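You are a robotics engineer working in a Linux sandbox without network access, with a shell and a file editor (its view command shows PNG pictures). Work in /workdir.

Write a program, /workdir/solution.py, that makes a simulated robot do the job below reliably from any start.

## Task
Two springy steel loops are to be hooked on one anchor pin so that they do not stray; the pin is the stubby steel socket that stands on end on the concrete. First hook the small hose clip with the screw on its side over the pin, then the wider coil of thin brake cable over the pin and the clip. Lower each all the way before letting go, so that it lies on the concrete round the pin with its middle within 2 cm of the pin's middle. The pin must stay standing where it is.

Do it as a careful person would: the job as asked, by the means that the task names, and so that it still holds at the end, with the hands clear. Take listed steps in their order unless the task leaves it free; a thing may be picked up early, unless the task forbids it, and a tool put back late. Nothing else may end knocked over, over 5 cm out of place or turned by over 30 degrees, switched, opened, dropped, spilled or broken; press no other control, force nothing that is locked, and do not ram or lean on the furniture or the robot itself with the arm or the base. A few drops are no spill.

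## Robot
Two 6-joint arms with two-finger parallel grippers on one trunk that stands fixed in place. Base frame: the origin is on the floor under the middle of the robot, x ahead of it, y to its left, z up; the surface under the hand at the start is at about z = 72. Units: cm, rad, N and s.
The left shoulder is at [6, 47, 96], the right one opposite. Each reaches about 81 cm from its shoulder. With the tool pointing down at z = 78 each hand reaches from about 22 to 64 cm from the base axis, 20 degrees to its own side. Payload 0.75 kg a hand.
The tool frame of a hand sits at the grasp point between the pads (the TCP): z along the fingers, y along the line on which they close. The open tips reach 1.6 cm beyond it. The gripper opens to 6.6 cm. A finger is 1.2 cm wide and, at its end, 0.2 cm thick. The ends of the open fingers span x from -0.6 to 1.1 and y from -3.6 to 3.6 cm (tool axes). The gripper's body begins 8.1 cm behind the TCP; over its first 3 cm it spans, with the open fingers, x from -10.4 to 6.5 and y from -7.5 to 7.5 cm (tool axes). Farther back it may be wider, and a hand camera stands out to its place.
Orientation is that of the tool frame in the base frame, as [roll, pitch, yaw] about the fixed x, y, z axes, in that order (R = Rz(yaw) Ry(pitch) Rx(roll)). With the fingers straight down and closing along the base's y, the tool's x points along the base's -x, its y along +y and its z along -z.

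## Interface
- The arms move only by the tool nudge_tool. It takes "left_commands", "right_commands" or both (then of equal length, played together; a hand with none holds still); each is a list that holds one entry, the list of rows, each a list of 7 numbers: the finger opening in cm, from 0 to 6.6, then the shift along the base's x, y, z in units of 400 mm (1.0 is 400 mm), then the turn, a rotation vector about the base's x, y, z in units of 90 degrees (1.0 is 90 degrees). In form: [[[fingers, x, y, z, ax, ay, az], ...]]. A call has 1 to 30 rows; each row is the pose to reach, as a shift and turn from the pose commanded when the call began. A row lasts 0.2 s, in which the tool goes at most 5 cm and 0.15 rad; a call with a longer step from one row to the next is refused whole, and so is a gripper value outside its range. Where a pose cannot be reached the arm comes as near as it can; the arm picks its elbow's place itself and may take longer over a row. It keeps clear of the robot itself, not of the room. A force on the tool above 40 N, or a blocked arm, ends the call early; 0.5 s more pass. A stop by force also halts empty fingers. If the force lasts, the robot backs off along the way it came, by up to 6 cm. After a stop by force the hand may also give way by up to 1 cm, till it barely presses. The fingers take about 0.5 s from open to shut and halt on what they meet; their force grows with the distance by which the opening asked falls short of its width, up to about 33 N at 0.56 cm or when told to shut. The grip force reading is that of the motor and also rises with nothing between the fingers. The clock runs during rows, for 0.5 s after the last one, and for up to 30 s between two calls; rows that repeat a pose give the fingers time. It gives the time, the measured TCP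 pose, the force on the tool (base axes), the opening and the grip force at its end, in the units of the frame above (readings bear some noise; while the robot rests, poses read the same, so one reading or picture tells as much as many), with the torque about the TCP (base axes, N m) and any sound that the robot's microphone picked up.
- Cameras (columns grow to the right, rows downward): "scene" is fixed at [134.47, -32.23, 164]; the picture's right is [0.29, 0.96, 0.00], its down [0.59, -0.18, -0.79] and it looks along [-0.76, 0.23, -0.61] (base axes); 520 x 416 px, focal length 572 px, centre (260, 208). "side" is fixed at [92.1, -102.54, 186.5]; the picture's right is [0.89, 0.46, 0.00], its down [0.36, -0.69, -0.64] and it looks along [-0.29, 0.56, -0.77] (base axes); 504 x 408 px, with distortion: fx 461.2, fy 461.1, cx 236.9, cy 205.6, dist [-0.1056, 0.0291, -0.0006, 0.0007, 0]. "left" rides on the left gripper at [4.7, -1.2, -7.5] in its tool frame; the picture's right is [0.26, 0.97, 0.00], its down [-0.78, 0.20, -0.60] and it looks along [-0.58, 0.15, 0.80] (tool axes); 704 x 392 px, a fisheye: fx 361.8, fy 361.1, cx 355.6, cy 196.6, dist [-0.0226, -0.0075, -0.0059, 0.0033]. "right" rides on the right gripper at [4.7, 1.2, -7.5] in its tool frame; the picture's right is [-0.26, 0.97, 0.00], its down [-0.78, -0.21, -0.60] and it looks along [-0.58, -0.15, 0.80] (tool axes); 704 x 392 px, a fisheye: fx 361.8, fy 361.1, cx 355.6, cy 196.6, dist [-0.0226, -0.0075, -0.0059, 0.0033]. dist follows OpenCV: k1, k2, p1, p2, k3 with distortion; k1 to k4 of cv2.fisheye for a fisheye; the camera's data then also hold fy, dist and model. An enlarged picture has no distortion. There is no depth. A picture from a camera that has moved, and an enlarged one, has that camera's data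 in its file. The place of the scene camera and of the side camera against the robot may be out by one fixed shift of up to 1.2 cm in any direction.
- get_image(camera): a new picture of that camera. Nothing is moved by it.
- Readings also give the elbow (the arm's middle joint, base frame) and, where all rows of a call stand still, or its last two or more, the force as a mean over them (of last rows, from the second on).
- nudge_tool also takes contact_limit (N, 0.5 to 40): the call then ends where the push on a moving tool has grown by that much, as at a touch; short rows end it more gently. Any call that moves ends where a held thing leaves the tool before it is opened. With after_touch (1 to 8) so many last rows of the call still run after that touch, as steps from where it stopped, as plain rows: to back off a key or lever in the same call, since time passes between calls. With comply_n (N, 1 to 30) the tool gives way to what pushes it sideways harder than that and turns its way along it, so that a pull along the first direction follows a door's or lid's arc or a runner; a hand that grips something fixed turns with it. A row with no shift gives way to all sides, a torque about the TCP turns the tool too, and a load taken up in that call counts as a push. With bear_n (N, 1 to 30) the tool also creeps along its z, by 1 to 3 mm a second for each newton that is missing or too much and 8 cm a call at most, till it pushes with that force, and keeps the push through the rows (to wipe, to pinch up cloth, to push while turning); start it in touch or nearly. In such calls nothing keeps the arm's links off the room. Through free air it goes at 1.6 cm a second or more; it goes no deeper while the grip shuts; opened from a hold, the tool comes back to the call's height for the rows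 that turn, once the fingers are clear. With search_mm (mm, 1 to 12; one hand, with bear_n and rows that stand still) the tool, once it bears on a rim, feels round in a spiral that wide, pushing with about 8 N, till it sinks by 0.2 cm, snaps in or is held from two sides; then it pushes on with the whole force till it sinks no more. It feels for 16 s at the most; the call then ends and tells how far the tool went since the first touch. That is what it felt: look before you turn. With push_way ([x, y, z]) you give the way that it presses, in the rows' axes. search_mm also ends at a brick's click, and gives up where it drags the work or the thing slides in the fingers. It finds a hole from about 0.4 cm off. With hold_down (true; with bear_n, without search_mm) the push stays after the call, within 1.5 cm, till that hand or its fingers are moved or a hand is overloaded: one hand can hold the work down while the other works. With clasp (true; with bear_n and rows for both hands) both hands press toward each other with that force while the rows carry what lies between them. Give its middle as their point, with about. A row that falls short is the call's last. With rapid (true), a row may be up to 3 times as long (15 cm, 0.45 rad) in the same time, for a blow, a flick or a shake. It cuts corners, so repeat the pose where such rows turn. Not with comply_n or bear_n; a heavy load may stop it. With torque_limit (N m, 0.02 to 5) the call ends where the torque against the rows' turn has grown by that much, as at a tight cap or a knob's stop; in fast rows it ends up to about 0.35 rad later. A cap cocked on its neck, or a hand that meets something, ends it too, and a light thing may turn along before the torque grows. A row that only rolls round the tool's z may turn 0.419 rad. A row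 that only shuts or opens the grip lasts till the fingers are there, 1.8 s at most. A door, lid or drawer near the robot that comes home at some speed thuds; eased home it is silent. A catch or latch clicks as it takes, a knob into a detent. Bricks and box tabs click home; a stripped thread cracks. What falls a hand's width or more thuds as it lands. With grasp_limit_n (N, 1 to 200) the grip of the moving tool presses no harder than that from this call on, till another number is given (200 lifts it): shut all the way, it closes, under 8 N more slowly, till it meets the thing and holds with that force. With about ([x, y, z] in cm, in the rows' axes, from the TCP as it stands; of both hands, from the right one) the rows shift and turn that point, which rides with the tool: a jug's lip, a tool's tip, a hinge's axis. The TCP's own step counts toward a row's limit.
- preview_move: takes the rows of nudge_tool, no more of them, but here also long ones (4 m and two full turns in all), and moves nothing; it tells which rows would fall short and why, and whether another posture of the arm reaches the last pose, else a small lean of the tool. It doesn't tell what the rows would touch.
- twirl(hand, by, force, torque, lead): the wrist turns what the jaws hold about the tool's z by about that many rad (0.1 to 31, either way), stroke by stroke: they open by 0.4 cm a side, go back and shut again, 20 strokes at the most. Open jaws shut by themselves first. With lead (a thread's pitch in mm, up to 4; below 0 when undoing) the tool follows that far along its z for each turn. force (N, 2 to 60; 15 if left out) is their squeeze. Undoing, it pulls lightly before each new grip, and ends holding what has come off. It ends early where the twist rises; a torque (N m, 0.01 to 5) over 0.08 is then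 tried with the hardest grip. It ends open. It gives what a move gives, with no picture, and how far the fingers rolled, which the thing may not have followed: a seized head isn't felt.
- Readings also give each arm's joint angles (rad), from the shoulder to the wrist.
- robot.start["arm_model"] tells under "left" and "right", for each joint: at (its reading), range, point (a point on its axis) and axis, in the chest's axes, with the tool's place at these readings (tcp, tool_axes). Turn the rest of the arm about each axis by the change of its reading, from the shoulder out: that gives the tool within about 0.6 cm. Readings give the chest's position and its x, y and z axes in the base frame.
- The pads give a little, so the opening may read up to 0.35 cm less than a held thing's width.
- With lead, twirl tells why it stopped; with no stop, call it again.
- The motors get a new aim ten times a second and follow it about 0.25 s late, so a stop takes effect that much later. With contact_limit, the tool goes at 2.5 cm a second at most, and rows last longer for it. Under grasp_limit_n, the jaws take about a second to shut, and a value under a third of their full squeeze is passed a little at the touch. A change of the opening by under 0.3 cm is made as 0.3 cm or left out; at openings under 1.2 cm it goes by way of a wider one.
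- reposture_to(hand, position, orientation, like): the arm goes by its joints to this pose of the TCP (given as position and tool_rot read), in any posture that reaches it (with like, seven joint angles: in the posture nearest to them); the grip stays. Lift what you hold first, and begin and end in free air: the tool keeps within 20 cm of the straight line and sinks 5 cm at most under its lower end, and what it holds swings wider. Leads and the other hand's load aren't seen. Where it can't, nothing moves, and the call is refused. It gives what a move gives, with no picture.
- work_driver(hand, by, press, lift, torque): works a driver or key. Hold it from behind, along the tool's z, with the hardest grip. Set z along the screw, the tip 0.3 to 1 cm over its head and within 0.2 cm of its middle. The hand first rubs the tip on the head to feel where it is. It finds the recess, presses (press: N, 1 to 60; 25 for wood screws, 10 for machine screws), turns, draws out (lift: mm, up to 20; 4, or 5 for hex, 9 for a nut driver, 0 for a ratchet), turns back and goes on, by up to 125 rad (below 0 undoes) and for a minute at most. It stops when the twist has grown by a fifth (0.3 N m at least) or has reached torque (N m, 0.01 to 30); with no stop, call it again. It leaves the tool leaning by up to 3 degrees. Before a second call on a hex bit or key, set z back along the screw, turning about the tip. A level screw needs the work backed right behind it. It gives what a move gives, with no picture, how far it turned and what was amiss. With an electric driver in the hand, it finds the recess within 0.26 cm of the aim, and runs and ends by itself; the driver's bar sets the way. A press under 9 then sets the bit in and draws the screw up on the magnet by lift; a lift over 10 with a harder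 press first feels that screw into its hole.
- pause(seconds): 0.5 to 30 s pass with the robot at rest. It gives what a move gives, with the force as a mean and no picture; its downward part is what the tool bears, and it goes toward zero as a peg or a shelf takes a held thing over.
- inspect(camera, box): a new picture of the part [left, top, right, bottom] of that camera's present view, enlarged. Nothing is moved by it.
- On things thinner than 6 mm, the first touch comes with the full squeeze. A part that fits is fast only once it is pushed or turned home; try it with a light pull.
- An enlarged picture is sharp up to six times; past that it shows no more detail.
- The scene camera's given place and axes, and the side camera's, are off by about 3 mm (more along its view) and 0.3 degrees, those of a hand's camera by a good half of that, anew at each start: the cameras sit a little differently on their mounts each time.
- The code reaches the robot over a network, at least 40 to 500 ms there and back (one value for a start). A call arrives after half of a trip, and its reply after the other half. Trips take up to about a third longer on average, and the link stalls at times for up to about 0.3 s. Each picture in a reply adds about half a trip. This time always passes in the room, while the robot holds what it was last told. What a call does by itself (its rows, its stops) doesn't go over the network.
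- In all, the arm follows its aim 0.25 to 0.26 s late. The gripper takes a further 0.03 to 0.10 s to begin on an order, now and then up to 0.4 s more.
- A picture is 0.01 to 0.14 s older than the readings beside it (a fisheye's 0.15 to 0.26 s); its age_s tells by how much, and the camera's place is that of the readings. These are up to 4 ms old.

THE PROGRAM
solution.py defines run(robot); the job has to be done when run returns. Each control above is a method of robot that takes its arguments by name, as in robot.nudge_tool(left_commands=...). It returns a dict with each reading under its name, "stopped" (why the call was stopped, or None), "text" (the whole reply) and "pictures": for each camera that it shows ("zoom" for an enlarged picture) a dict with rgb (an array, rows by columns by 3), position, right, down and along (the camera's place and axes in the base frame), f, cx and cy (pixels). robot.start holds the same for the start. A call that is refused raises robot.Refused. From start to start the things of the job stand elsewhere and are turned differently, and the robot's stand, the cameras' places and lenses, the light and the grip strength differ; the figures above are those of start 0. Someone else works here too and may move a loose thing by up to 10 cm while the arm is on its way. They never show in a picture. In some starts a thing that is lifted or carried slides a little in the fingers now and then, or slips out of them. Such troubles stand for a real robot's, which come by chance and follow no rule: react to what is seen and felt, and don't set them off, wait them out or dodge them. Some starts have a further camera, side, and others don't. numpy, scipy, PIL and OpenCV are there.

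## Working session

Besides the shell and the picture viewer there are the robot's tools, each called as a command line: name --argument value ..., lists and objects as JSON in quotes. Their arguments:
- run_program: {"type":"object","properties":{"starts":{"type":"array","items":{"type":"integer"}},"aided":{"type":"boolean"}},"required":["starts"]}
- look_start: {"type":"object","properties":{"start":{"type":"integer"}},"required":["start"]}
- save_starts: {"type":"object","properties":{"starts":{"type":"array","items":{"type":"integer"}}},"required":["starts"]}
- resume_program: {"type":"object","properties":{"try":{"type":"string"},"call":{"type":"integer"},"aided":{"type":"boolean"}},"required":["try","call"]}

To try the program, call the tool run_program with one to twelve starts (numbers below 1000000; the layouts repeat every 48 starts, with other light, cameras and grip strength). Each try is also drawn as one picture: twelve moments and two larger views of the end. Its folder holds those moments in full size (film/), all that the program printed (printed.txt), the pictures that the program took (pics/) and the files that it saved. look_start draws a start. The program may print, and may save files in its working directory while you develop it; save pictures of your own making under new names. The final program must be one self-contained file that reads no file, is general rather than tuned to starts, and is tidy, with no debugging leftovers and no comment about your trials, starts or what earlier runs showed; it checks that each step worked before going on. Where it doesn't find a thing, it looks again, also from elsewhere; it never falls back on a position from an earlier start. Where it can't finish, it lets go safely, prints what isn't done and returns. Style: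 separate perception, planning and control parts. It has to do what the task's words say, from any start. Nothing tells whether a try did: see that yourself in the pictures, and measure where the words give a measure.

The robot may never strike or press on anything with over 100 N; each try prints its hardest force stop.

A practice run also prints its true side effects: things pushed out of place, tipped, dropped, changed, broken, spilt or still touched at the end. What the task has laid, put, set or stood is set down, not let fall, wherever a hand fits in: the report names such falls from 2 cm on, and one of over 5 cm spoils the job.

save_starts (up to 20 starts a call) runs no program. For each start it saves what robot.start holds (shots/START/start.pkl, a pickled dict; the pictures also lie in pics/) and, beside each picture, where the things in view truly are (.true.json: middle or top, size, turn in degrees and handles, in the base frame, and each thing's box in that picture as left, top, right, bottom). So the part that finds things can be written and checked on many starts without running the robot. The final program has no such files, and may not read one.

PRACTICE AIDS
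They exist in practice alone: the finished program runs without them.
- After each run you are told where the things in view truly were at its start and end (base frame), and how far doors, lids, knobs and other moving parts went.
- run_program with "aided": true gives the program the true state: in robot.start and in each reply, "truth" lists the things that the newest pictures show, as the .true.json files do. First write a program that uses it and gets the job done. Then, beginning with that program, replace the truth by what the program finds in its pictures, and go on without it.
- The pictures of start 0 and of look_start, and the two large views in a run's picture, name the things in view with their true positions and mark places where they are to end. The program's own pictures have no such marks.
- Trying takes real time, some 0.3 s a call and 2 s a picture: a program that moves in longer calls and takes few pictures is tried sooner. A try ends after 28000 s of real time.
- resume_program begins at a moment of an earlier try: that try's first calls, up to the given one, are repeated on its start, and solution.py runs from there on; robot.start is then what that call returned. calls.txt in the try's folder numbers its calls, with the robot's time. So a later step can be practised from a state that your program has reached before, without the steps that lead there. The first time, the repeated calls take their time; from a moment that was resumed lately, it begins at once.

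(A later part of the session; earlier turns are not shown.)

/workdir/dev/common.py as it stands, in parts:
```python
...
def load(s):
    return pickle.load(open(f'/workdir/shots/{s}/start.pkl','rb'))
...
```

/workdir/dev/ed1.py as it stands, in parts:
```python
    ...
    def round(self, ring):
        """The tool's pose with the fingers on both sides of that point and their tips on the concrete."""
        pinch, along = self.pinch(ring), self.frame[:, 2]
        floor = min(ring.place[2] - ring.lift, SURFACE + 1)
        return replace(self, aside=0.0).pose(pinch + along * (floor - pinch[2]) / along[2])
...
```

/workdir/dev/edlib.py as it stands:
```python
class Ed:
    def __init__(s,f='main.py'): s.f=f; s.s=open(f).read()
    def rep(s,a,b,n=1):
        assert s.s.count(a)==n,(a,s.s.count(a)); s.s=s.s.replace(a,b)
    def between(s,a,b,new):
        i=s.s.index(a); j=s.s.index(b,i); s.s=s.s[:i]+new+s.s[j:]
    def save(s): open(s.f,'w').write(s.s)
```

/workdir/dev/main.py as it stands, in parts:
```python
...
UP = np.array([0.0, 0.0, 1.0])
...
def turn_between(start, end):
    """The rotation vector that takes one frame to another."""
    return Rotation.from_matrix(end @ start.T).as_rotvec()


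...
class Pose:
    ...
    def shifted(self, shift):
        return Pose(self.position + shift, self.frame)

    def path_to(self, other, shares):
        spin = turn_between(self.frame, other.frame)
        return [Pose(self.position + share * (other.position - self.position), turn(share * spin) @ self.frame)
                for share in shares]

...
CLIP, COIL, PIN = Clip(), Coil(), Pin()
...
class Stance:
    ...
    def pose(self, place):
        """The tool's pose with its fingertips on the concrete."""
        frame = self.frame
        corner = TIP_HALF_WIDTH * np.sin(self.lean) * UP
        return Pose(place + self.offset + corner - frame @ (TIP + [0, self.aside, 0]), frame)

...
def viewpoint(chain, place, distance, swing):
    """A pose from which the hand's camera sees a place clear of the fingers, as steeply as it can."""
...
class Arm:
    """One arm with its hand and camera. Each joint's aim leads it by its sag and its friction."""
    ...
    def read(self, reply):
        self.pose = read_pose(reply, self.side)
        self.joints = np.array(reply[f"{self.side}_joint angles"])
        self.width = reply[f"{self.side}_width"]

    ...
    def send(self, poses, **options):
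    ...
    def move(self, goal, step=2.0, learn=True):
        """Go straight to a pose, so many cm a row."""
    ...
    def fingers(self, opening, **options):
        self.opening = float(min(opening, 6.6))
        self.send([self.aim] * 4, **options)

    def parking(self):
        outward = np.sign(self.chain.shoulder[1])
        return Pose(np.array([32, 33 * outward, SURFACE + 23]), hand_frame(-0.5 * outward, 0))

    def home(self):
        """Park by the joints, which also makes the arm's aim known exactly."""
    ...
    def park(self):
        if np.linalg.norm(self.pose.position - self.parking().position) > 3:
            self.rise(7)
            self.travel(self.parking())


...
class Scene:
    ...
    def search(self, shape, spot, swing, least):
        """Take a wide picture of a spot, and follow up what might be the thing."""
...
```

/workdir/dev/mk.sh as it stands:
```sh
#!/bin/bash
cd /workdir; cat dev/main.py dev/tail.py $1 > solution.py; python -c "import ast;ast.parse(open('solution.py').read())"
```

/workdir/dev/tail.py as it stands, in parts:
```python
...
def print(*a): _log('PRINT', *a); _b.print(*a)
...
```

```bash
cd /workdir; python dev/land.py 014; grep -h "still" runs/014_*/notes.txt | awk '{print}' | python -c "
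import sys,re,numpy as np
for l in sys.stdin:
    v=np.array(re.search(r'\[(.*?)\]',l).group(1).split(),float)
    if np.abs(v).max()>0.17: print(l[:170].rstrip())
"; tail -32 runs/014_start37/notes.txt | cut -c1-170; grep -B16 "held up" runs/014_start3/notes.txt | head -5 >/dev/null; awk '/> line_up/{f=1} f{print} /back_out/{if(f)exit}' runs/014_start3/notes.txt | cut -c1-170
```

```text
start17 clip r L18 y  39 off [ 0.00  0.00] land [-0.13 -0.04] | axis [-0.10  0.00] last [ 0.20  0.14] rest [-0.23 -0.18] max@pin 0.18 t -0.22
start17 coil r L18 y  31 off [ 0.60 -0.30] land [-0.12  0.09] | axis [-0.10  0.00] last [ 0.18  0.22] rest [-0.20 -0.13] max@pin 0.23 t -0.32
start20 clip l L32 y -41 off [ 0.00  0.00] land [ 0.06 -0.02] | axis [-0.10 -0.10] last [ 0.22 -0.25] rest [-0.06  0.33] max@pin 0.17 t -0.11
start20 coil l L28 y -57 off [ 0.00 -0.60] land [ 0.07 -0.04] | axis [-0.10 -0.00] last [ 0.23 -0.22] rest [-0.06  0.18] max@pin 0.10 t -0.24
start22 clip l L32 y -41 off [ 0.00  0.00] land [ 0.07 -0.00] | axis [-0.21 -0.10] last [ 0.19 -0.19] rest [ 0.09  0.29] max@pin 0.16 t -0.02
start22 coil l L28 y -25 off [ 0.60  0.30] land [ 0.21 -0.14] | axis [-0.21 -0.10] last [ 0.19 -0.18] rest [ 0.23  0.14] max@pin 0.23 t -0.15
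start26 clip l L28 y -44 off [ 0.00  0.00] land [-0.04 -0.04] | axis [ 0.31 -0.10] last [ 0.15 -0.13] rest [-0.50  0.19] max@pin 0.11 t -0.16
start26 coil r L28 y  69 off [-0.30 -0.60] land [-0.28 -0.17] | axis [ 0.31 -0.00] last [ 0.21  0.20] rest [-0.80 -0.37] max@pin 0.14 t -1.04
start26 coil r L28 y  13 off [ 0.60 -0.30] land [ 0.17  0.26] | axis [ 0.21 -0.21] last [ 0.39  0.32] rest [-0.43  0.15] max@pin 0.16 t -0.32
_start3 clip l L35 y  -4 off [ 0.00  0.00] land [-0.05 -0.04] | axis [-0.21 -0.10] last [ 0.14 -0.11] rest [ 0.02  0.17] max@pin 0.18 t -0.23
_start3 coil l L28 y  -4 off [ 0.60  0.30] land [ 0.42 -0.12] | axis [-0.10 -0.21] last [ 0.32 -0.09] rest [ 0.20  0.18] max@pin 0.14 t -0.21
_start3 coil l L32 y   4 off [-0.60  0.00] land [ 0.17 -0.07] | axis [-0.21 -0.10] last [ 0.26 -0.16] rest [ 0.12  0.19] max@pin 0.23 t -0.14
_start4 clip l L14 y -40 off [ 0.00  0.00] land [-0.06  0.03] | axis [ 0.10 -0.31] last [ 0.23 -0.21] rest [-0.39  0.55] max@pin 0.15 t -0.3
_start4 coil l L14 y -40 off [ 0.60  0.30] land [-0.02 -0.09] | axis [ 0.10 -0.31] last [ 0.19 -0.12] rest [-0.31  0.34] max@pin 0.12 t -0.22
start45 clip l L38 y -42 off [ 0.00  0.00] land [ 0.03  0.15] | axis [-0.10 -0.10] last [ 0.13 -0.13] rest [ 0.00  0.38] max@pin 0.12 t -0.12
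start45 coil r L35 y  74 off [-0.30 -0.60] land [ 0.34  0.15] | axis [ 0.21  0.10] last [ 0.25  0.22] rest [-0.12 -0.17] max@pin 0.19 t 0.09
rms land 0.21364397955477238 -axis 0.3398838236313225 -last 0.2813583124771685 -both 0.4160832936369468
 65   still [ 0.06  0.18 -0.04] F [22.5, -18.1, -5.9] lag [ 0.32 -2.7  -2.01  0.51  1.19 -0.59] bias [ 0.21 -0.49 -0.67 -0.4  -0.05  0.17]
162   still [0.14 0.18 0.42] F [-8.0, -6.9, 1.2] lag [ 0.01 -3.56  1.57  0.36 -1.61  0.02] bias [ 0.1  -0.6  -0.93 -0.11  0.08  0.22]
131   still [0.09 0.18 0.02] F [-5.8, 4.7, 1.9] lag [ 0.45 -2.5  -1.71 -0.7   0.23  0.15] bias [ 0.02 -0.08 -1.48  0.    0.25  0.01]
 66   still [0.21 0.25 0.05] F [9.4, -5.9, -0.6] lag [ 0.57 -2.55 -0.78  0.44  0.14 -0.18] bias [ 0.08 -0.49 -0.18  0.15 -0.48 -0.28]
 14   find coil of brake cable g [36. 25. 72.] 8 -> [0.15, 0.07] [-13.45  -4.94   0.2 ] [-0. -0.] true err [-13.05  30.76   0.2 ] tilt 0 
 14   find coil of brake cable g [36.  8. 72.] 8 -> [0.63, 0.29] [  0.43 -16.06  -1.09] [ 1. -3.] true err [ 0.83  2.63 -1.09] tilt 0 
 14 > look_closely coil of brake cable  
 15 l to [32. 33. 95.] err [0.19 0.01 0.3 ] [0.1 0.1 0.1] q [-0.13  2.09  1.19] F [11.7, -7.0, -1.7] w 6.59 
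 16 r to [34.86 -7.61 83.07] err [-0.31 -0.07 -0.36] [-0.4  0.4 -0.1] q [0.81 1.12 1.49] F [-13.0, -19.5, 1.3] w 6.59 
 17   find coil of brake cable g [36.43 -8.06 72.  ] 2 -> [0.97, 0.03] [-0.56 -2.64 -0.19] [0. 0.] true err [ 0.26 -0.   -0.19] tilt 0 
 17 PLAN hose clip left RELAY [36.  1. 72.] lean 24.0 yaws [ -30. -121.] aside -0.42 open 6.6 lift 0.0 off [0. 0. 0.] cost 6.5 screw 62.0
 18 r to [ 32. -33.  95.] err [-0.17  0.07  0.07] [-0.4  0.4 -0.1] q [-0.13  2.1   1.19] F [14.1, 8.4, -0.7] w 6.59 
 18 > pick
 19 l to [54.93  9.16 81.81] err [-0.15 -0.09  0.04] [-0.   0.4  0.1] q [0.83 1.15 0.75] F [-15.5, 14.9, 2.8] w 6.59 
 20 l to [54.93  9.16 78.01] err [-0.22 -0.1  -0.17] [ 0.1  0.3 -0.1] q [0.9  1.16 0.67] F [-6.7, 6.3, 4.8] w 6.59 
 21   find hose clip g [57.95  6.96 72.  ] 1.5 -> [0.85] [ 0.97 -0.27 -0.82] [ 0. -5.] true err [-2.87  3.05 -0.82] tilt 0 
 22 l to [58.79  7.24 76.59] err [ 0.1  -0.11  0.15] [-0.2 -0.2 -0.2] q [1.1  0.79 0.83] F [-23.3, 16.9, 4.0] w 6.59 
 23 l to [58.79  7.24 74.89] err [ 0.18 -0.06  0.1 ] [ 0.  -0.1  0.1] q [1.14 0.77 0.81] F [-17.0, 12.1, 6.8] w 6.59 
 24   find hose clip g [58.93  6.7  71.18] 0.5 -> [0.01] [ 0.47 -0.18  0.35] [-2.  1.] true err [-5.32  5.53 -0.47] tilt 0 
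 24   find hose clip g [58.93  6.7  71.18] 1.0 -> [0.04, 0.04, 0.02] [-0.35 -0.62  1.3 ] [ 5. 15.] true err [-6.08  5.24  0.46] tilt 0 P
 24 > back_out
 25 l to [58.97  7.18 80.58] err [-0.03  0.18  0.04] [ 0.1  0.3 -0. ] q [1.04 0.78 0.91] F [0.7, -1.7, -7.8] w 6.59 
 25 PRINT Trying the hose clip again: the hose clip is not where it was
 26 l to [32. 33. 95.] err [ 0.15 -0.13  0.09] [-0.1 -0.3  0.1] q [-0.13  2.1   1.18] F [11.7, -7.8, -1.7] w 6.59 
 26 > home
 27 > look_closely pin  
 28 r to [51.37 -4.63 81.28] err [-0.29 -0.23 -0.28] [-0.6  0.3  0.2] q [0.95 0.9  1.04] F [-20.0, -19.0, 1.8] w 6.59 
 29   find pin g [56.9  -1.73 72.  ] 2 -> [0.84] [-0.46 -0.56  0.07] [-1. -0.] true err [ 0.12 -0.1   0.07] tilt 0 
 29 > look_closely hose clip  
 30 r to [ 32. -33.  95.] err [ 0.11 -0.2  -0.22] [ 0.1  0.3 -0. ] q [-0.13  2.1   1.17] F [13.1, 8.3, -1.2] w 6.59 
 31 l to [53.22  9.13 81.26] err [-0.43  0.1  -0.56] [ 0.5  0.6 -0. ] q [0.89 1.03 0.98] F [-17.6, 14.3, 3.1] w 6.59 
 32   find hose clip g [58.93  6.7  72.  ] 2 -> [0.55] [ 5.84 -5.17 -1.25] [-1. -4.] true err [ 0.06  0.49 -1.25] tilt 0 P
 32   find hose clip g [58.93  6.7  72.  ] 2 -> [0.53] [ 5.83 -5.16 -1.24] [-1. -4.] true err [ 0.05  0.49 -1.24] tilt 0 
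 32 PRINT Not done: no hand can take the hose clip to the pin. Not hooked: hose clip and coil of brake cable.
 33 l to [32. 33. 95.] err [-0.15 -0.05 -0.17] [ 0.   0.2 -0.3] q [-0.13  2.1   1.18] F [12.7, -7.4, -2.2] w 6.59 
 33 END real 198
 58 > line_up
 59 l to [60.08  7.48 78.36] err [-0.02 -0.   -0.24] [-0.2  0.3  0. ] q [1.07 0.83 0.76] F [-19.3, 15.6, 4.0] w 3.95 
 60   find pin g [60.48  7.25 72.07] 0.7 -> [0.44, 0.1] [-0.07 -0.17  0.02] [0. 2.] true err [0.22 0.04 0.08] tilt 0 
 60 > check_hold
 61   find hose clip g [60.44  7.19 76.31] 0.8 -> [0.71] [-0.02 -0.01 -0.25] [-4.  1.] true err [-0.12  0.29 -0.04] tilt 4 
 61   held [ 0.54 -0.02  2.04] [-4.  1.]
 62 l to [60.13  7.49 77.73] err [ 0.14 -0.12  0.01] [-0.1 -0.   0.1] q [1.09 0.81 0.76] F [-15.3, 12.2, 3.5] w 3.95 
 62 > set_down 
 62 > touch  
 63 l to [60.13  7.49 77.33] err [ 0.02 -0.06 -0.11] [-0.1 -0.3 -0.2] q [1.09 0.82 0.74] F [10.3, -7.0, 1.7] w 3.95 
 64 l to [60.13  7.49 77.03] err [-0.02 -0.1   0.18] [-0.2 -0.1 -0.1] q [1.09 0.82 0.74] F [-13.1, 9.8, 3.8] w 3.95 
 65 l to [60.13  7.49 76.73] err [ 0.27 -0.37  0.65] [-0.9 -0.7  0. ] q [1.09 0.81 0.73] F [-0.1, -0.2, 4.0] w 3.95 
 66   still [-0.09  0.06 -0.11] F [-3.7, 2.0, -4.1] lag [ 0.04 -3.86 -1.16 -0.18 -0.08  0.1 ] bias [-0.02 -1.31 -0.58  0.17 -0.22 -0.04]
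 66   touch 3.05
 66 > back_out
```

```bash
cd /workdir; grep -E "PLAN|PRINT|STOPPED|> (carry|line_up|set_down|survey|pick)|width" runs/014_start45/notes.txt | cut -c1-130 | sed 's/coil of brake cable/coil/g'; grep -B40 "stays 0.6" runs/014_start45/notes.txt | grep -B8 -m1 back_out | cut -c1-170
```

```text
 21 PLAN hose clip left RELAY [46.  0. 72.] lean 10.0 yaws [-68. -50.] aside -0.0 open 6.6 lift 0.0 off [0. 0. 0.] cost 4.5 screw 
 22 > pick
 39   width 4.05 13.4
 41 > carry
 42 STOPPED stopped in row 3 (left hand): the held thing left the tool; the commanded pose is now the measured one
 43   width 1.5 0.1
 45 PRINT Trying the hose clip again: stopped in row 3 (left hand): the held thing left the tool; the commanded pose is now the me
 54 PLAN hose clip left pin [57.96 -0.47 72.  ] lean 38.0 yaws [ 74. -42.] aside 0.48 open 6.6 lift 0.0 off [0. 0. 0.] cost 13.8 s
 54 > survey
 58 > pick
 75   width 4.65 15.9
 76 STOPPED stopped in row 5 (left hand): the held thing left the tool; the commanded pose is now the measured one
 77   width 3.21 0.1
 79 PRINT Trying the hose clip again: stopped in row 5 (left hand): the held thing left the tool; the commanded pose is now the me
 87 PLAN hose clip left pin [57.97 -0.46 72.  ] lean 38.0 yaws [ 73. -42.] aside 0.45 open 6.6 lift 0.0 off [0. 0. 0.] cost 13.7 s
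 87 > survey
 91 > pick
106   width 4.14 13.6
107 STOPPED stopped in row 6 (left hand): the held thing left the tool; the commanded pose is now the measured one
108   width 3.25 0.0
110 PRINT Trying the hose clip again: stopped in row 6 (left hand): the held thing left the tool; the commanded pose is now the me
118 PLAN hose clip left pin [57.96 -0.43 72.  ] lean 38.0 yaws [ 75. -42.] aside -0.0 open 6.6 lift 0.0 off [0. 0. 0.] cost 10.7 s
118 > survey
122 > pick
137   width 3.93 16.0
139 > carry
141 STOPPED stopped in row 7 (left hand): the held thing left the tool; the commanded pose is now the measured one
142   width 1.5 0.1
144 PRINT Trying the hose clip again: stopped in row 7 (left hand): the held thing left the tool; the commanded pose is now the me
155 PLAN hose clip left pin [57.99 -0.47 72.  ] lean 38.0 yaws [-103.  -42.] aside -0.0 open 6.6 lift 0.0 off [0. 0. 0.] cost 10.5
155 > survey
159 > pick
175   width 4.05 14.3
177 > carry
181 > line_up
185 > set_down 
199   width 5.55 0.2
207 PLAN coil right pin [57.98 -0.47 72.  ] lean 35.0 yaws [-7. 74.] aside -3.98 open 2.4 lift 0.0 off [-0.3 -0.6  
207 > survey
212 > pick
226 PRINT Trying the coil again: the right hand stays 0.6 cm off its aim
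234 PLAN coil right pin [57.98 -0.44 72.  ] lean 35.0 yaws [137.  74.] aside -3.98 open 2.4 lift 0.0 off [ 0.  -0.6
234 > survey
238 > pick
254   width 0.55 33.1
256 > carry
257 STOPPED stopped in row 4 (right hand): the held thing left the tool; the commanded pose is now the measured one
258   width 1.4 0.0
260 PRINT Trying the coil again: stopped in row 4 (right hand): the held thing left the tool; the commanded pose is
268 PLAN coil right pin [57.99 -0.44 72.  ] lean 35.0 yaws [144.  74.] aside -3.98 open 2.4 lift 0.0 off [-0.3 -0.6
268 > survey
272 > pick
287   width 0.65 33.3
289 > carry
292 > line_up
297 > set_down 
310   width 1.44 0.1
315 PRINT Both loops lie round the pin.
218 r to [34.17 -0.47 77.22] err [-0.19  0.2  -0.41] [0.8 1.9 0.1] q [0.86 1.34 0.94] F [-4.5, -14.7, 5.5] w 2.35 
219 r to [34.17 -0.47 75.52] err [-0.33  0.17 -0.55] [0.6 2.  0. ] q [0.9  1.33 0.92] F [-3.8, -10.5, 6.2] w 2.35 
220 r to [34.17 -0.47 75.52] err [-0.35  0.07 -0.57] [ 0.5  1.8 -0.1] q [0.9  1.33 0.92] F [7.9, 18.3, -11.1] w 2.35 
221 r to [34.17 -0.47 75.52] err [-0.36  0.02 -0.48] [ 0.5  1.8 -0.1] q [0.89 1.34 0.92] F [7.1, 17.5, -12.4] w 2.35 
222   find coil of brake cable g [34.32 -4.5  71.82] 0.5 -> [0.83] [ 0.   -0.17  0.05] [1. 0.] true err [-0.07 -0.07 -0.13] tilt 0 
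223 r to [34.17 -0.64 75.17] err [-0.45 -0.1  -0.32] [ 0.3  1.8 -0.3] q [0.89 1.35 0.92] F [2.1, 5.6, 4.4] w 2.35 
224 r to [34.17 -0.64 75.17] err [-0.36  0.22 -0.18] [ 0.7  1.5 -0.4] q [0.9  1.34 0.92] F [-4.4, -13.4, 5.3] w 2.35 
225 r to [34.17 -0.64 75.17] err [-0.48 -0.01 -0.38] [ 0.1  1.5 -0.4] q [0.9  1.34 0.92] F [2.0, 3.3, 4.3] w 2.35 
225 > back_out
```

```bash
cd /workdir; grep -E "^ *[0-9]+ r to|still" runs/014_start45/notes.txt | awk '$1>200 && $1<256' | cut -c1-190
```

```text
203 r to [51.88 -3.86 80.71] err [0.43 0.21 0.78] [-0.   0.1 -0.2] q [0.95 0.9  0.94] F [-22.1, -19.5, 2.0] w 6.6 
206 r to [32.81 -3.53 83.04] err [0.3  0.46 0.7 ] [ 0.7 -0.4  0.1] q [0.91 0.89 1.59] F [-10.9, -17.9, 0.9] w 6.6 
208 r to [47.16 -0.34 80.8 ] err [0.29 0.16 1.17] [ 0.3 -0.2 -0.5] q [0.77 1.33 0.43] F [1.6, 3.0, 5.1] w 1.55 
209 r to [53.67 -0.61 78.8 ] err [ 0.34 -0.05  0.56] [-0.8 -1.1 -0.7] q [1.03 0.9  0.74] F [-22.9, -16.9, 4.8] w 1.55 
210 r to [53.67 -0.61 78.8 ] err [ 0.15 -0.18  0.04] [-1.2 -0.2 -0.6] q [1.04 0.89 0.76] F [2.6, 3.0, 4.3] w 1.55 
212 r to [53.82 -0.79 81.5 ] err [ 0.35 -0.45 -0.14] [-1.4 -0.2 -1. ] q [1.   0.88 0.81] F [-2.0, -0.9, -9.0] w 1.55 
213 r to [29.98  0.74 81.8 ] err [-0.11 -0.15 -0.29] [1.  2.3 0.1] q [0.75 1.36 1.04] F [-4.9, -18.7, 3.3] w 2.35 
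214 r to [29.98  0.74 78.  ] err [-0.12 -0.14 -0.52] [ 1.   2.5 -0. ] q [0.83 1.36 0.98] F [-3.8, -15.3, 6.6] w 2.35 
216 r to [34.17 -0.47 77.22] err [-0.09 -0.11 -0.65] [0.9 2.4 0.3] q [0.85 1.35 0.92] F [-7.1, -16.3, 6.4] w 2.35 
217 r to [34.17 -0.47 77.22] err [-0.19  0.03 -0.56] [0.8 2.1 0.2] q [0.86 1.34 0.93] F [-4.9, -18.4, 3.9] w 2.35 
218 r to [34.17 -0.47 77.22] err [-0.19  0.2  -0.41] [0.8 1.9 0.1] q [0.86 1.34 0.94] F [-4.5, -14.7, 5.5] w 2.35 
219 r to [34.17 -0.47 75.52] err [-0.33  0.17 -0.55] [0.6 2.  0. ] q [0.9  1.33 0.92] F [-3.8, -10.5, 6.2] w 2.35 
220 r to [34.17 -0.47 75.52] err [-0.35  0.07 -0.57] [ 0.5  1.8 -0.1] q [0.9  1.33 0.92] F [7.9, 18.3, -11.1] w 2.35 
221 r to [34.17 -0.47 75.52] err [-0.36  0.02 -0.48] [ 0.5  1.8 -0.1] q [0.89 1.34 0.92] F [7.1, 17.5, -12.4] w 2.35 
223 r to [34.17 -0.64 75.17] err [-0.45 -0.1  -0.32] [ 0.3  1.8 -0.3] q [0.89 1.35 0.92] F [2.1, 5.6, 4.4] w 2.35 
224 r to [34.17 -0.64 75.17] err [-0.36  0.22 -0.18] [ 0.7  1.5 -0.4] q [0.9  1.34 0.92] F [-4.4, -13.4, 5.3] w 2.35 
225 r to [34.17 -0.64 75.17] err [-0.48 -0.01 -0.38] [ 0.1  1.5 -0.4] q [0.9  1.34 0.92] F [2.0, 3.3, 4.3] w 2.35 
226 r to [33.69 -0.65 80.5 ] err [-0.56 -0.31 -0.56] [-0.1  1.4 -0.2] q [0.78 1.37 1.  ] F [7.4, 17.8, -9.2] w 2.35 
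227 r to [33.13 -0.96 80.51] err [-0.45 -0.11 -0.44] [ 0.   1.6 -0.5] q [0.77 1.37 1.  ] F [3.5, 5.4, -9.7] w 2.35 
228 r to [ 32. -33.  95.] err [-0.61 -0.15 -0.66] [-1.3  1.2 -0.2] q [-0.13  2.12  1.18] F [1.1, 1.3, -9.5] w 2.35 
230 r to [51.87 -3.87 80.71] err [-0.13 -0.19 -0.49] [-0.5  0.3  0.3] q [0.94 0.96 0.9 ] F [-20.7, -19.6, 2.7] w 6.54 
233 r to [32.72 -4.3  83.04] err [-0.08  0.01 -0.2 ] [-0.   0.1  0.2] q [0.87 0.99 1.54] F [-10.6, -21.3, 0.9] w 6.54 
235 r to [46.67 -2.79 80.8 ] err [-0.04 -0.15 -0.06] [-0.1  0.1  0.3] q [0.85 1.21 0.85] F [-17.3, -13.4, 4.5] w 1.55 
236 r to [53.98 -0.57 78.8 ] err [-0.12  0.03 -0.01] [-0.1  0.2 -0. ] q [1.05 0.88 0.76] F [-21.8, -16.9, 5.5] w 1.55 
238 r to [53.86 -0.54 81.48] err [ 0.03 -0.02 -0.05] [-0.2 -0.  -0.1] q [1.01 0.87 0.81] F [4.1, 2.3, -8.6] w 1.55 
239 r to [ 35.23 -10.17  81.8 ] err [ 0.01 -0.05 -0.25] [-0.3  0.1  0.1] q [0.67 1.53 1.15] F [14.5, 10.9, -8.1] w 2.45 
240 r to [ 35.23 -10.17  78.  ] err [-0.09 -0.09  0.01] [-0.3 -0.3  0.3] q [0.74 1.54 1.08] F [-1.6, -2.4, 6.3] w 2.45 
242 r to [32.41 -7.3  77.58] err [0.03 0.05 0.02] [ 0.  -0.2  0. ] q [0.75 1.55 1.03] F [2.8, 1.5, 5.3] w 2.45 
243 r to [32.41 -7.3  75.88] err [-0.03  0.1   0.09] [ 0.2 -0.1  0.1] q [0.79 1.55 1.  ] F [-10.9, -10.1, 5.5] w 2.45 
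245 r to [32.52 -7.42 75.5 ] err [0.14 0.03 0.03] [ 0.3 -0.3  0.2] q [0.8  1.54 1.  ] F [-10.7, -10.0, 6.5] w 2.45 
246 r to [32.52 -7.42 75.  ] err [ 0.13 -0.02  0.03] [-0.   0.1 -0.1] q [0.81 1.54 1.  ] F [-9.3, -9.0, 6.4] w 2.45 
247 r to [32.52 -7.42 74.5 ] err [0.1  0.23 0.14] [ 0.2 -0.5 -0.2] q [0.81 1.54 0.98] F [2.3, -0.3, 5.7] w 2.45 
248 r to [32.52 -7.42 74.25] err [-0.05 -0.08  0.05] [0.1 0.2 0.3] q [0.82 1.54 0.99] F [-9.4, -7.6, 6.1] w 2.45 
249 r to [32.52 -7.42 74.  ] err [-0.08 -0.12 -0.03] [-0.2  0.4 -0.1] q [0.83 1.54 0.99] F [-6.4, -7.7, 8.2] w 2.43 
250 r to [32.45 -7.52 73.75] err [ 0.01 -0.    0.21] [ 0.   0.2 -0.1] q [0.83 1.54 0.99] F [-7.9, -9.6, 10.0] w 2.39 
251 r to [32.39 -7.62 73.5 ] err [0.09 0.11 0.45] [ 0.4 -0.1  0.1] q [0.83 1.54 0.99] F [-14.7, -15.8, 14.1] w 2.36 
252 r to [32.32 -7.72 73.25] err [0.16 0.22 0.7 ] [ 0.5 -0.3  0.1] q [0.83 1.54 0.99] F [-13.5, -14.7, 16.5] w 2.35 
253   still [-0.02 -0.02  0.03] F [-7.4, -6.1, 1.2] lag [ 0.04 -2.41 -0.4   0.64 -0.3  -0.09] bias [ 0.05 -0.43 -0.72  0.24  0.25  0.19]
254   still [0.04 0.06 0.03] F [-7.9, -6.6, 0.8] lag [ 0.04 -2.46 -0.19  0.52 -0.35 -0.03] bias [ 0.05 -0.43 -0.72  0.24  0.25  0.19]
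255 r to [32.46 -7.52 76.98] err [-0.13 -0.05 -0.31] [-0.4  0.8  0.4] q [0.77 1.55 1.03] F [9.3, 8.9, -10.1] w 0.55 
```

```bash
cd /workdir; cat > dev/shoves.py <<'EOF'
import glob,pickle,numpy as np,re
np.set_printoptions(precision=1,suppress=True)
for d in sorted(glob.glob('/workdir/runs/0[01]*_start*')):
    try: F=pickle.load(open(d+'/fits.pkl','rb')); L=open(d+'/notes.txt').read()
    except Exception: continue
    if 'PLAN' not in L: continue
    grips=[int(m.group(1)) for m in re.finditer(r'(\d+)   width',L)]
    last={}
    for f in F:
        t=f.get('truth')
        if not t: continue
        c=np.array(t['centre']); k=f['shape']
        if k in last and np.linalg.norm((c-last[k][1])[:2])>2 and c[2]<73.6 and last[k][1][2]<73.6 and not any(last[k][0]<=g<=f['n'] for g in grips):
            print(d[14:],k[:4],f['n'],last[k][1][:2],'->',c[:2],'by %.1f'%np.linalg.norm(c-last[k][1]),'D %.1f'%np.hypot(c[0]-6,47-abs(c[1])))
        last[k]=(f['n'],c)
EOF
python dev/shoves.py
```

```text
010_start16 coil 91 [ 53.4 -16.1] -> [ 47.5 -11.7] by 7.4 D 54.5
011_start12 hose 23 [54.1 20.8] -> [47.5 24.7] by 7.7 D 47.1
011_start22 coil 76 [44.1 -5.4] -> [39.  -2.7] by 5.8 D 55.2
012_start29 hose 21 [43.5  5.2] -> [47.5  8.4] by 5.1 D 56.7
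012_start8 hose 27 [45. 11.] -> [46.5  2.3] by 8.8 D 60.3
013_start21 hose 25 [31.4 24.6] -> [37.3 30.2] by 8.1 D 35.5
013_start26 hose 35 [29.9 24.6] -> [28.3 33.4] by 8.9 D 26.1
013_start32 hose 29 [55.9 10.1] -> [61.2  5.2] by 7.2 D 69.2
013_start42 hose 36 [56.8  9.9] -> [60.9 14.2] by 5.9 D 64.0
014_start22 coil 82 [44.1 -5.4] -> [51.1 -4. ] by 7.1 D 62.3
014_start26 hose 27 [29.9 24.6] -> [29.1 19.5] by 5.2 D 35.9
014_start37 hose 21 [57.8  7.3] -> [61.8  3.6] by 5.4 D 70.7
014_start37 hose 24 [61.8  3.6] -> [64.7  1. ] by 3.9 D 74.6
```

```bash
cd /workdir; grep -E "^ *[0-9]+ r to|home" runs/014_start45/notes.txt | awk '$1<206' | cut -c1-190; head -5 runs/014_start45/calls.txt; grep -E "^ *[0-9]+ l to" runs/014_start45/notes.txt | awk '$1<30' | cut -c1-130
```

```text
  0 > home
  1 > home
 12 r to [38.91 -5.82 94.27] err [-0.05 -0.07 -0.46] [-0.5  0.4  0.2] q [0.58 1.13 1.36] F [-13.0, -18.8, -4.7] w 6.6 
 14 r to [ 32. -33.  95.] err [-0.18 -0.07 -0.03] [-0.1  0.1 -0.1] q [-0.14  2.11  1.18] F [13.9, 7.0, -0.7] w 6.6 
 20 r to [33.58 -3.61 83.04] err [-0.12 -0.04 -0.18] [-0.2  0.2  0.2] q [0.92 0.9  1.59] F [-15.7, -24.2, 0.8] w 6.6 
 22 r to [ 32. -33.  95.] err [ 0.14 -0.05  0.08] [ 0.   0.1 -0.1] q [-0.13  2.09  1.18] F [13.4, 7.8, -1.7] w 6.6 
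 47 > home
 49 r to [52.04 -3.86 80.71] err [-0.07 -0.1  -0.28] [-0.7  0.7  0. ] q [0.95 0.93 0.93] F [-17.1, -16.6, 3.2] w 6.6 
 51 r to [51.97 -3.96 80.61] err [-0.17 -0.01 -0.  ] [-0.4  0.6  0. ] q [0.95 0.92 0.95] F [12.4, 11.9, -6.0] w 6.6 
 52 r to [ 32. -33.  95.] err [ 0.   -0.08 -0.1 ] [-0.   0.1 -0.4] q [-0.13  2.1   1.18] F [12.3, 7.5, -1.0] w 6.6 
 81 > home
 83 r to [51.86 -3.87 80.71] err [0.04 0.09 0.13] [-0.3  0.6 -0.2] q [0.95 0.93 0.93] F [-21.1, -20.4, 2.3] w 6.6 
 85 r to [ 32. -33.  95.] err [-0.07  0.   -0.2 ] [-0.2 -0.1 -0.3] q [-0.14  2.11  1.17] F [12.5, 7.2, -1.3] w 6.6 
112 > home
114 r to [51.86 -3.86 80.71] err [0.09 0.26 0.33] [-0.4  0.3 -0.1] q [0.95 0.92 0.94] F [-20.8, -20.5, 1.6] w 6.6 
116 r to [ 32. -33.  95.] err [-0.07 -0.15 -0.21] [-0.1 -0.2 -0.4] q [-0.14  2.11  1.17] F [12.3, 6.6, -2.0] w 6.6 
145 > home
147 r to [51.86 -3.83 80.71] err [0.17 0.23 0.42] [-0.3  0.4 -0.3] q [0.95 0.91 0.94] F [-20.0, -19.9, 2.4] w 6.6 
149 r to [ 32. -33.  95.] err [-0.08 -0.06 -0.14] [-0.1 -0.4 -0.3] q [-0.14  2.11  1.17] F [13.1, 8.8, -2.0] w 6.6 
203 r to [51.88 -3.86 80.71] err [0.43 0.21 0.78] [-0.   0.1 -0.2] q [0.95 0.9  0.94] F [-22.1, -19.5, 2.0] w 6.6 
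1 1.5 s reposture_to
2 3.5 s reposture_to
3 5.4 s nudge_tool
4 5.7 s inspect
5 11.3 s nudge_tool
  3 l to [31.68 23.93 96.76] err [-0.07  0.07 -0.27] [0.3 0.3 0.2] q [0.17 1.7  1.54] F [-9.6, 9.3, -3.4] w 6.6 
  5 l to [31.55  8.18 96.76] err [-0.01  0.1  -0.15] [ 0.4  0.4 -0.1] q [0.6  1.03 1.79] F [-12.3, 18.5, -4.7] w 6.6 
  7 l to [45.23 30.64 96.76] err [-0.05 -0.01 -0.04] [ 0.1  0.  -0.2] q [0.43 1.29 1.68] F [-16.7, 5.8, -3.8] w 6.6 
  9 l to [42.94 16.15 96.41] err [-0.03 -0.03 -0.02] [-0.1 -0.   0. ] q [0.59 1.03 1.69] F [-17.0, 15.2, -4.7] w 6.6 
 11 l to [32. 33. 95.] err [0.03 0.07 0.08] [ 0.  -0.1 -0. ] q [-0.14  2.1   1.18] F [11.3, -7.3, 1.1] w 6.6 
 15 l to [51.04  4.07 80.71] err [-0.07  0.08 -0.12] [ 0.2  0.2 -0.1] q [0.91 1.02 0.87] F [-17.6, 15.6, 1.9] w 6.6 
 17 l to [42.73 26.72 83.07] err [-0.17 -0.01 -0.34] [0.2 0.4 0.1] q [0.59 1.54 1.29] F [14.9, -8.9, -6.7] w 6.6 
 19 l to [32. 33. 95.] err [0.06 0.13 0.17] [ 0.  -0.4 -0. ] q [-0.14  2.1   1.18] F [12.1, -6.8, -1.2] w 6.6 
 23 l to [42.87 29.35 81.73] err [ 0.16 -0.11  0.18] [ 0.  -0.3  0.1] q [0.36 1.95 0.7 ] F [-9.0, 3.3, 4.5] w 6.6 
 24 l to [42.87 29.35 77.93] err [-0.09 -0.   -0.08] [ 0.1 -0.2 -0.1] q [0.46 1.98 0.59] F [2.1, -0.9, 6.1] w 6.6 
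 26 l to [44.05 26.87 77.28] err [ 0.11 -0.02  0.05] [0.2 0.  0.2] q [0.52 1.87 0.62] F [-11.6, 5.4, 3.4] w 6.6 
 27 l to [44.05 26.87 75.58] err [-0.11 -0.02 -0.12] [-0.   0.1  0.1] q [0.56 1.89 0.57] F [2.4, -0.6, 6.0] w 6.6 
 29 l to [43.98 26.83 75.23] err [-0.17  0.07 -0.16] [0.1 0.3 0.1] q [0.57 1.89 0.57] F [-3.2, 2.2, 5.8] w 6.6 
```

```bash
cd /workdir/dev; cat > exp1.py <<'EOF'
def run(robot):
    np.set_printoptions(precision=2, suppress=True, linewidth=200)
    L, R = Arm(robot, "left"), Arm(robot, "right")
    L.home(); R.home()
    far = viewpoint(R.chain, np.array([57.9, -0.7, 72]), 20, 0)
    def trip(tag):
        out = []
        for g in (far, R.parking()):
            R.move(g, 2.5, learn=False)
            out += [R.pose.position - g.position, np.degrees(turn_between(g.frame, R.pose.frame)).round(1)]
        print(tag, *out)
    trip('a'); trip('b')
    for k in range(3):
        L.move(L.parking().shifted(2 * UP)); L.home(); trip('home')
    R.home(); trip('a'); trip('b')
    for k in range(3):
        try: L.send(L.aim.path_to(L.aim.shifted(np.array([8, -8., 0])), np.linspace(.1, 1, 10)), contact_limit=0.5)
        except Stopped as s: print('   ', str(s)[:60])
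        L.move(L.parking()); trip('stop')
    R.home(); trip('a'); trip('b')
    for k in range(3):
        L.move(L.parking().shifted(2 * UP)); L.move(L.parking()); L.fingers(0, grasp_limit_n=16); L.fingers(6.6); trip('plain')
EOF
cat main.py exp1.py > ../solution.py
```

```text
(no output)
```

run_program --starts '[45]' --aided true

```text
start 45: the program ran to its end; ended at 176 s after 58 calls; force stops 0; side effects: none; picture: runs/015_start45/film.png
truly, at the start (base frame, cm): hose clip middle [44.3, 26.6, 72.6], turned 48.0 degrees; concrete work stage top [60.0, 12.0, 72.0], turned -90.0 degrees; coiled brake cable middle [34.4, -4.6, 72.2], turned -17.0 degrees; socket middle [57.9, -0.7, 73.4], turned -90.0 degrees; screwdriver middle [65.8, 21.1, 72.8], turned -152.0 degrees; pliers handle middle [62.7, -16.4, 72.5], turned to 0.0 degrees (shut 0.0, open 28.0); black pliers middle [62.5, -17.5, 72.5], turned 10.0 degrees; pliers handle middle [61.8, -22.0, 72.6], turned to 0.0 degrees (shut 0.0, open 28.0); red pliers middle [62.3, -24.2, 72.6], turned 2.0 degrees; 13 mm spanner middle [59.1, -29.0, 72.3], turned -177.0 degrees; steel pin middle [67.9, 5.1, 72.3], turned -177.0 degrees; 22 mm washer middle [71.2, 25.4, 72.1], turned -90.0 degrees
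truly, at the end (base frame, cm): hose clip middle [44.3, 26.6, 72.6], turned 48.0 degrees; concrete work stage top [60.0, 12.0, 72.0], turned -90.0 degrees; coiled brake cable middle [34.4, -4.6, 72.2], turned -17.0 degrees; open tin middle [28.0, -49.0, 75.7], turned -90.0 degrees; 13 mm spanner middle [59.1, -29.0, 72.3], turned -177.0 degrees; pedal middle [36.3, -64.1, 73.0], turned -10.0 degrees; red pliers middle [62.3, -24.2, 72.6], turned 2.0 degrees; pedal platform middle [36.0, -65.4, 73.0], turned to 0.0 degrees (shut 0.0, open 360.0); pliers handle middle [61.8, -22.0, 72.6], turned to 0.0 degrees (shut 0.0, open 28.0); screwdriver middle [65.8, 21.1, 72.8], turned -152.0 degrees; black pliers middle [62.5, -17.5, 72.5], turned 10.0 degrees; pliers handle middle [62.7, -16.4, 72.5], turned to 0.0 degrees (shut 0.0, open 28.0); grease jar middle [67.6, -49.5, 77.3], turned -90.0 degrees
truly, parts that move: pliers handle turns from 0 (shut) to 28 (open) degrees: 0 at the start, 0 to 0 on the way, 0 at the end; pliers handle turns from 0 (shut) to 28 (open) degrees: 0 at the start, 0 to 0 on the way, 0 at the end; pedal platform turns from 0 (shut) to 360 (open) degrees: 0 at the start, 0 to 0 on the way, 0 at the end
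a [-0.22 -0.13 -0.51] [-0.8  0.4  0.1] [-0.15 -0.16 -0.27] [ 0.   0.4 -0.1]
b [-0.3  -0.18 -0.55] [-0.6  0.5  0. ] [-0.15 -0.18 -0.27] [-0.1  0.2  0. ]
home [-0.29 -0.14 -0.49] [-0.5  0.8  0. ] [-0.23 -0.06 -0.2 ] [-0.3  0.4  0.1]
home [-0.26 -0.27 -0.53] [-0.4  0.5  0.1] [-0.22 -0.12 -0.25] [-0.3  0.4 -0.1]
home [-0.3  -0.18 -0.46] [-0.4  0.5  0.1] [-0.22 -0.18 -0.22] [-0.3  0.4  0.1]
a [-0.25 -0.18 -0.52] [-0.6  0.3  0.1] [-0.13 -0.2  -0.23] [-0.1  0.4  0. ]
b [-0.22 -0.14 -0.41] [-0.7  0.5  0. ] [-0.17 -0.11 -0.31] [-0.2  0.5  0.1]
    stopped in row 1 (left hand): the force on the tool changed 
stop [-0.02  0.1  -0.9 ] [-0.5  0.9  0.3] [-0.04  0.13 -0.75] [-0.5  0.9  0.3]
    stopped in row 1 (left hand): the force on the tool changed 
stop [ 0.04  0.36 -1.4 ] [-1.2  1.5  0.2] [ 0.15  0.39 -1.14] [-0.6  1.4  0.1]
    stopped in row 1 (left hand): the force on the tool changed 
stop [ 0.27  0.48 -1.83] [-1.4  1.8  0.3] [ 0.39  0.59 -1.62] [-1.1  2.   0. ]
a [-0.26 -0.14 -0.48] [-0.8  0.4  0.1] [-0.2  -0.13 -0.25] [ 0.1  0.2 -0.1]
b [-0.34 -0.24 -0.56] [-0.7  0.7  0.2] [-0.25 -0.11 -0.18] [-0.4  0.4  0. ]
plain [-0.29 -0.11 -0.49] [-0.5  0.7  0.1] [-0.22 -0.1  -0.29] [-0.4  0.3 -0. ]
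plain [-0.24 -0.2  -0.52] [-0.7  0.5  0.3] [-0.08 -0.11 -0.27] [-0.1  0.4 -0.1]
plain [-0.27 -0.15 -0.48] [-0.7  0.5  0.1] [-0.18 -0.26 -0.27] [-0.3  0.5 -0.1]
```

```bash
cd /workdir; awk '$1>=58 && $1<=108' runs/014_start45/notes.txt | grep -E "find hose|touch|width|still|STOPPED|PLAN" | cut -c1-170; cat dev/sheet.py; cat > dev/slips.py <<'EOF'
import glob,re,sys,numpy as np
V=lambda s:np.array(s.replace(',',' ').split(),float)
for d in sorted(glob.glob('/workdir/runs/01[0134]_start*')+sum([glob.glob(f'/workdir/runs/{r}_start*') for r in sys.argv[1:]],[])):
    L=open(d+'/notes.txt').read().split('\n'); T={int(l.split()[0]):float(l.split()[1]) for l in open(d+'/calls.txt') if l[:1].isdigit()}
    c=None; st=''
    for l in L:
        if 'PLAN' in l:
            c=dict(name='clip' if 'hose' in l else 'coil',lean=float(re.search(r'lean (\S+)',l).group(1)),yaw=V(re.search(r'yaws \[(.*?)\]',l).group(1))[0],aside=float(re.search(r'aside (\S+)',l).group(1)))
        if c is None: continue
        if l[4:6]=='> ' and l.split()[2] in('pick','carry','line_up','set_down','back_out'): st=l.split()[2]
        m=re.search(r'find (?:hose|coil).* -> \[(.*?)\] \[(.*?)\] \[(.*?)\]',l)
        if m and st=='pick' and 'w' not in c: a=V(m.group(3)); y=np.radians(c['yaw']); c['roll']=-a[0]*np.sin(y)+a[1]*np.cos(y)
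        if '  touch' in l and '>' not in l and st=='pick': c['t']=float(l.split()[-1])
        if '  width' in l and st=='pick': c['w']=float(l.split()[2]); c['T']=T[int(l.split()[0])]
        if 'w' in c and ('left the tool' in l and 'STOPPED' in l or '  width' in l and st in('set_down','back_out')):
            if 'STOPPED' in l or c['name']=='clip' and (abs(c['aside'])>.1 or abs(c['roll'])>3): print(d[14:],c['name'],'L%2.0f aside %.1f roll %4.1f touch %5.2f w %.2f'%(c['lean'],c['aside'],c['roll'],c['t'],c['w']),'LOST' if 'STOPPED' in l else 'kept','in',st,'after %.1f s'%(T[int(l.split()[0])]-c['T']))
            c=None
EOF
python dev/slips.py
```

```text
 61   find hose clip g [43.45 31.66 72.  ] 1.5 -> [0.76, 0.25] [ 0.5  -0.27  0.11] [-3.  2.] true err [-0.18  0.51  0.11] tilt 0 
 65   find hose clip g [43.95 31.39 72.11] 0.5 -> [0.75, 0.28] [ 0.09 -0.05  0.02] [-3.  2.] true err [-0.09  0.46  0.13] tilt 0 
 67 > touch  
 74   still [0.01 0.   0.  ] F [-5.0, 6.1, -1.1] lag [ 0.01 -2.45 -0.61 -0.15  0.24  0.09] bias [-0.   -0.78 -0.65 -0.15  0.25  0.06]
 74   touch 0.09
 75   still [ 0.02 -0.03  0.02] F [-0.5, 0.0, 0.2] lag [-0.04 -2.42 -0.58 -0.07  0.27 -0.03] bias [-0.   -0.78 -0.65 -0.15  0.25  0.06]
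 75   width 4.65 15.9
 76 STOPPED stopped in row 5 (left hand): the held thing left the tool; the commanded pose is now the measured one
 77   still [ 0.02 -0.01  0.01] F [-4.1, 4.2, 0.5] lag [ 0.02 -2.37 -0.67 -0.14  0.38  0.1 ] bias [-0.   -0.78 -0.65 -0.15  0.25  0.06]
 77   width 3.21 0.1
 87   find hose clip g [44.05 31.29 72.  ] 2 -> [0.73] [-0.92  0.04  0.02] [-2.  1.] true err [-0.18  0.64  0.01] tilt 0 P
 87   find hose clip g [44.05 31.29 72.  ] 2 -> [0.73] [-0.92  0.04  0.02] [-1.  1.] true err [-0.18  0.64  0.02] tilt 0 
 87 PLAN hose clip left pin [57.97 -0.46 72.  ] lean 38.0 yaws [ 73. -42.] aside 0.45 open 6.6 lift 0.0 off [0. 0. 0.] cost 13.7 screw 302.0
 94   find hose clip g [42.87 31.49 72.  ] 1.5 -> [0.74] [ 0.3  -0.26  0.07] [-3.  2.] true err [-0.17  0.54  0.07] tilt 0 
 97   find hose clip g [43.16 31.22 72.07] 0.5 -> [0.75] [ 0.08 -0.06  0.07] [-3.  2.] true err [-0.09  0.49  0.14] tilt 0 
 98 > touch  
105   still [-0.03  0.    0.02] F [-1.9, 0.7, 0.0] lag [-0.02 -2.17 -0.07 -0.29 -0.14 -0.04] bias [ 0.07 -0.51 -0.13 -0.27  0.15  0.16]
105   touch 0.07
106   still [0.02 0.   0.01] F [-1.2, 0.9, 0.0] lag [-0.04 -2.08 -0.24 -0.03  0.08 -0.37] bias [ 0.07 -0.51 -0.13 -0.27  0.15  0.16]
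106   width 4.14 13.6
107 STOPPED stopped in row 6 (left hand): the held thing left the tool; the commanded pose is now the measured one
108   still [ 0.02 -0.01  0.  ] F [-5.0, 4.0, 0.9] lag [ 0.08 -2.17 -0.03 -0.28  0.11  0.21] bias [ 0.07 -0.51 -0.13 -0.27  0.15  0.16]
108   width 3.25 0.0
import sys,glob,cv2
from common import show
run=sys.argv[1]; F=sorted(glob.glob('/workdir/runs/%s/fit*.jpg'%run)); a=int(sys.argv[2]) if len(sys.argv)>2 else 0; b=int(sys.argv[3]) if len(sys.argv)>3 else 99
F=F[a:b]; cols=min(len(F),8 if len(F)>24 else 6 if len(F)>8 else 4); print(len(F)); show([cv2.imread(f) for f in F],cols,scale=min(1,1800/704/cols))
010_start0 coil L 4 aside 4.0 roll -0.0 touch  0.09 w 0.73 LOST in pick after 2.1 s
010_start13 clip L 7 aside -0.5 roll -2.2 touch  0.15 w 4.69 LOST in carry after 21.7 s
010_start13 clip L 4 aside -0.0 roll  4.4 touch  0.09 w 3.94 kept in set_down after 34.3 s
010_start13 coil L 4 aside 4.0 roll  2.2 touch  0.15 w 0.55 LOST in carry after 10.8 s
010_start16 clip L24 aside -0.5 roll -2.3 touch -0.04 w 4.84 LOST in carry after 5.9 s
010_start16 clip L21 aside -0.5 roll -1.8 touch -0.06 w 4.87 kept in set_down after 27.4 s
010_start16 coil L21 aside -4.0 roll -1.0 touch  0.10 w 0.55 LOST in carry after 10.7 s
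010_start16 coil L21 aside -4.0 roll  9.9 touch -1.03 w 0.61 LOST in set_down after 22.8 s
010_start37 clip L42 aside -0.4 roll  0.4 touch  0.32 w 4.12 kept in set_down after 59.2 s
010_start37 clip L42 aside -0.4 roll  0.3 touch  0.26 w 4.09 kept in set_down after 43.6 s
011_start16 clip L24 aside -0.4 roll -2.5 touch -0.15 w 4.84 kept in set_down after 36.4 s
011_start37 clip L42 aside -0.4 roll  0.4 touch  0.28 w 4.12 LOST in pick after 2.5 s
011_start37 clip L24 aside -0.4 roll -4.3 touch  0.35 w 4.83 kept in set_down after 30.2 s
013_start20 coil L28 aside 4.0 roll  1.2 touch  0.15 w 0.58 LOST in line_up after 12.1 s
013_start21 clip L21 aside -0.4 roll -3.1 touch -0.06 w 4.90 LOST in carry after 7.2 s
013_start26 clip L21 aside 0.5 roll  0.5 touch  0.17 w 5.00 LOST in carry after 7.9 s
013_start26 clip L 0 aside 0.4 roll  1.0 touch  0.27 w 4.82 LOST in pick after 2.8 s
013_start26 clip L 0 aside -0.0 roll  0.0 touch  0.35 w 4.06 LOST in pick after 2.4 s
013_start32 clip L35 aside -0.4 roll -0.4 touch  0.00 w 4.83 kept in set_down after 33.5 s
013_start33 clip L 0 aside -0.0 roll  3.2 touch -0.22 w 4.09 kept in set_down after 34.6 s
013_start42 coil L 4 aside -4.0 roll  0.5 touch  0.03 w 0.71 LOST in carry after 7.1 s
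013_start42 coil L21 aside 4.0 roll -1.0 touch  0.13 w 0.57 LOST in carry after 7.7 s
013_start6 coil L 0 aside -4.0 roll -0.6 touch  0.06 w 0.55 LOST in pick after 2.3 s
013_start6 coil L 0 aside -4.0 roll  0.8 touch  0.11 w 0.55 LOST in pick after 2.3 s
013_start6 coil L35 aside 4.0 roll -0.3 touch -0.05 w 0.55 LOST in carry after 9.2 s
014_start20 coil L28 aside 4.0 roll  2.2 touch  0.05 w 0.58 LOST in carry after 7.4 s
014_start26 clip L28 aside 0.4 roll  0.0 touch  0.13 w 4.10 LOST in pick after 2.1 s
014_start26 clip L28 aside 0.5 roll  0.8 touch  0.08 w 4.08 kept in set_down after 36.1 s
014_start26 coil L28 aside 4.0 roll -1.2 touch  0.13 w 0.56 LOST in pick after 2.1 s
014_start45 clip L10 aside -0.0 roll -0.2 touch  0.08 w 4.05 LOST in carry after 6.4 s
014_start45 clip L38 aside 0.5 roll  3.4 touch  0.09 w 4.65 LOST in pick after 2.2 s
014_start45 clip L38 aside 0.5 roll  3.5 touch  0.07 w 4.14 LOST in pick after 2.4 s
014_start45 clip L38 aside -0.0 roll  2.4 touch  0.09 w 3.93 LOST in carry after 9.1 s
014_start45 coil L35 aside -4.0 roll  1.4 touch -0.05 w 0.55 LOST in carry after 5.8 s
```

```bash
cd /workdir/dev; cat > e.py <<'EOF'
from edlib import Ed
e=Ed()
e.rep('''            transfer.arm.park()
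            transfer.arm.home()
''','''            transfer.arm.park()
            for arm in arms.values():  # a stop upsets the aims of both arms
                arm.home()
''')
e.rep('''            if reached[-1] - height > 0.5 and np.ptp''','''            if reached[-1] - height > (0.8 if height > 1 else 0.5) and np.ptp''')
e.rep("(3.0, 2.7, 2.4, 2.1, 1.4, 0.8, 0.5)","(3.0, 2.7, 2.4, 2.1, 1.8, 1.3, 0.8, 0.5)")
e.rep("3 * min(width - 2 * CLIP.radius, 0.7)","5 * min(width - 2 * CLIP.radius, 0.7)  # a finger on the screw holds less well")
e.rep("(0.35, 6), (0.65, 10), (0.95, 14), (1.25, 18), (1.57, 30)  #","(0.35, 6), (0.65, 10), (0.95, 14)  #")
e.save()
EOF
python e.py && ./mk.sh; awk 'length>120{print FILENAME": "FNR}' main.py
```

```text
(no output)
```

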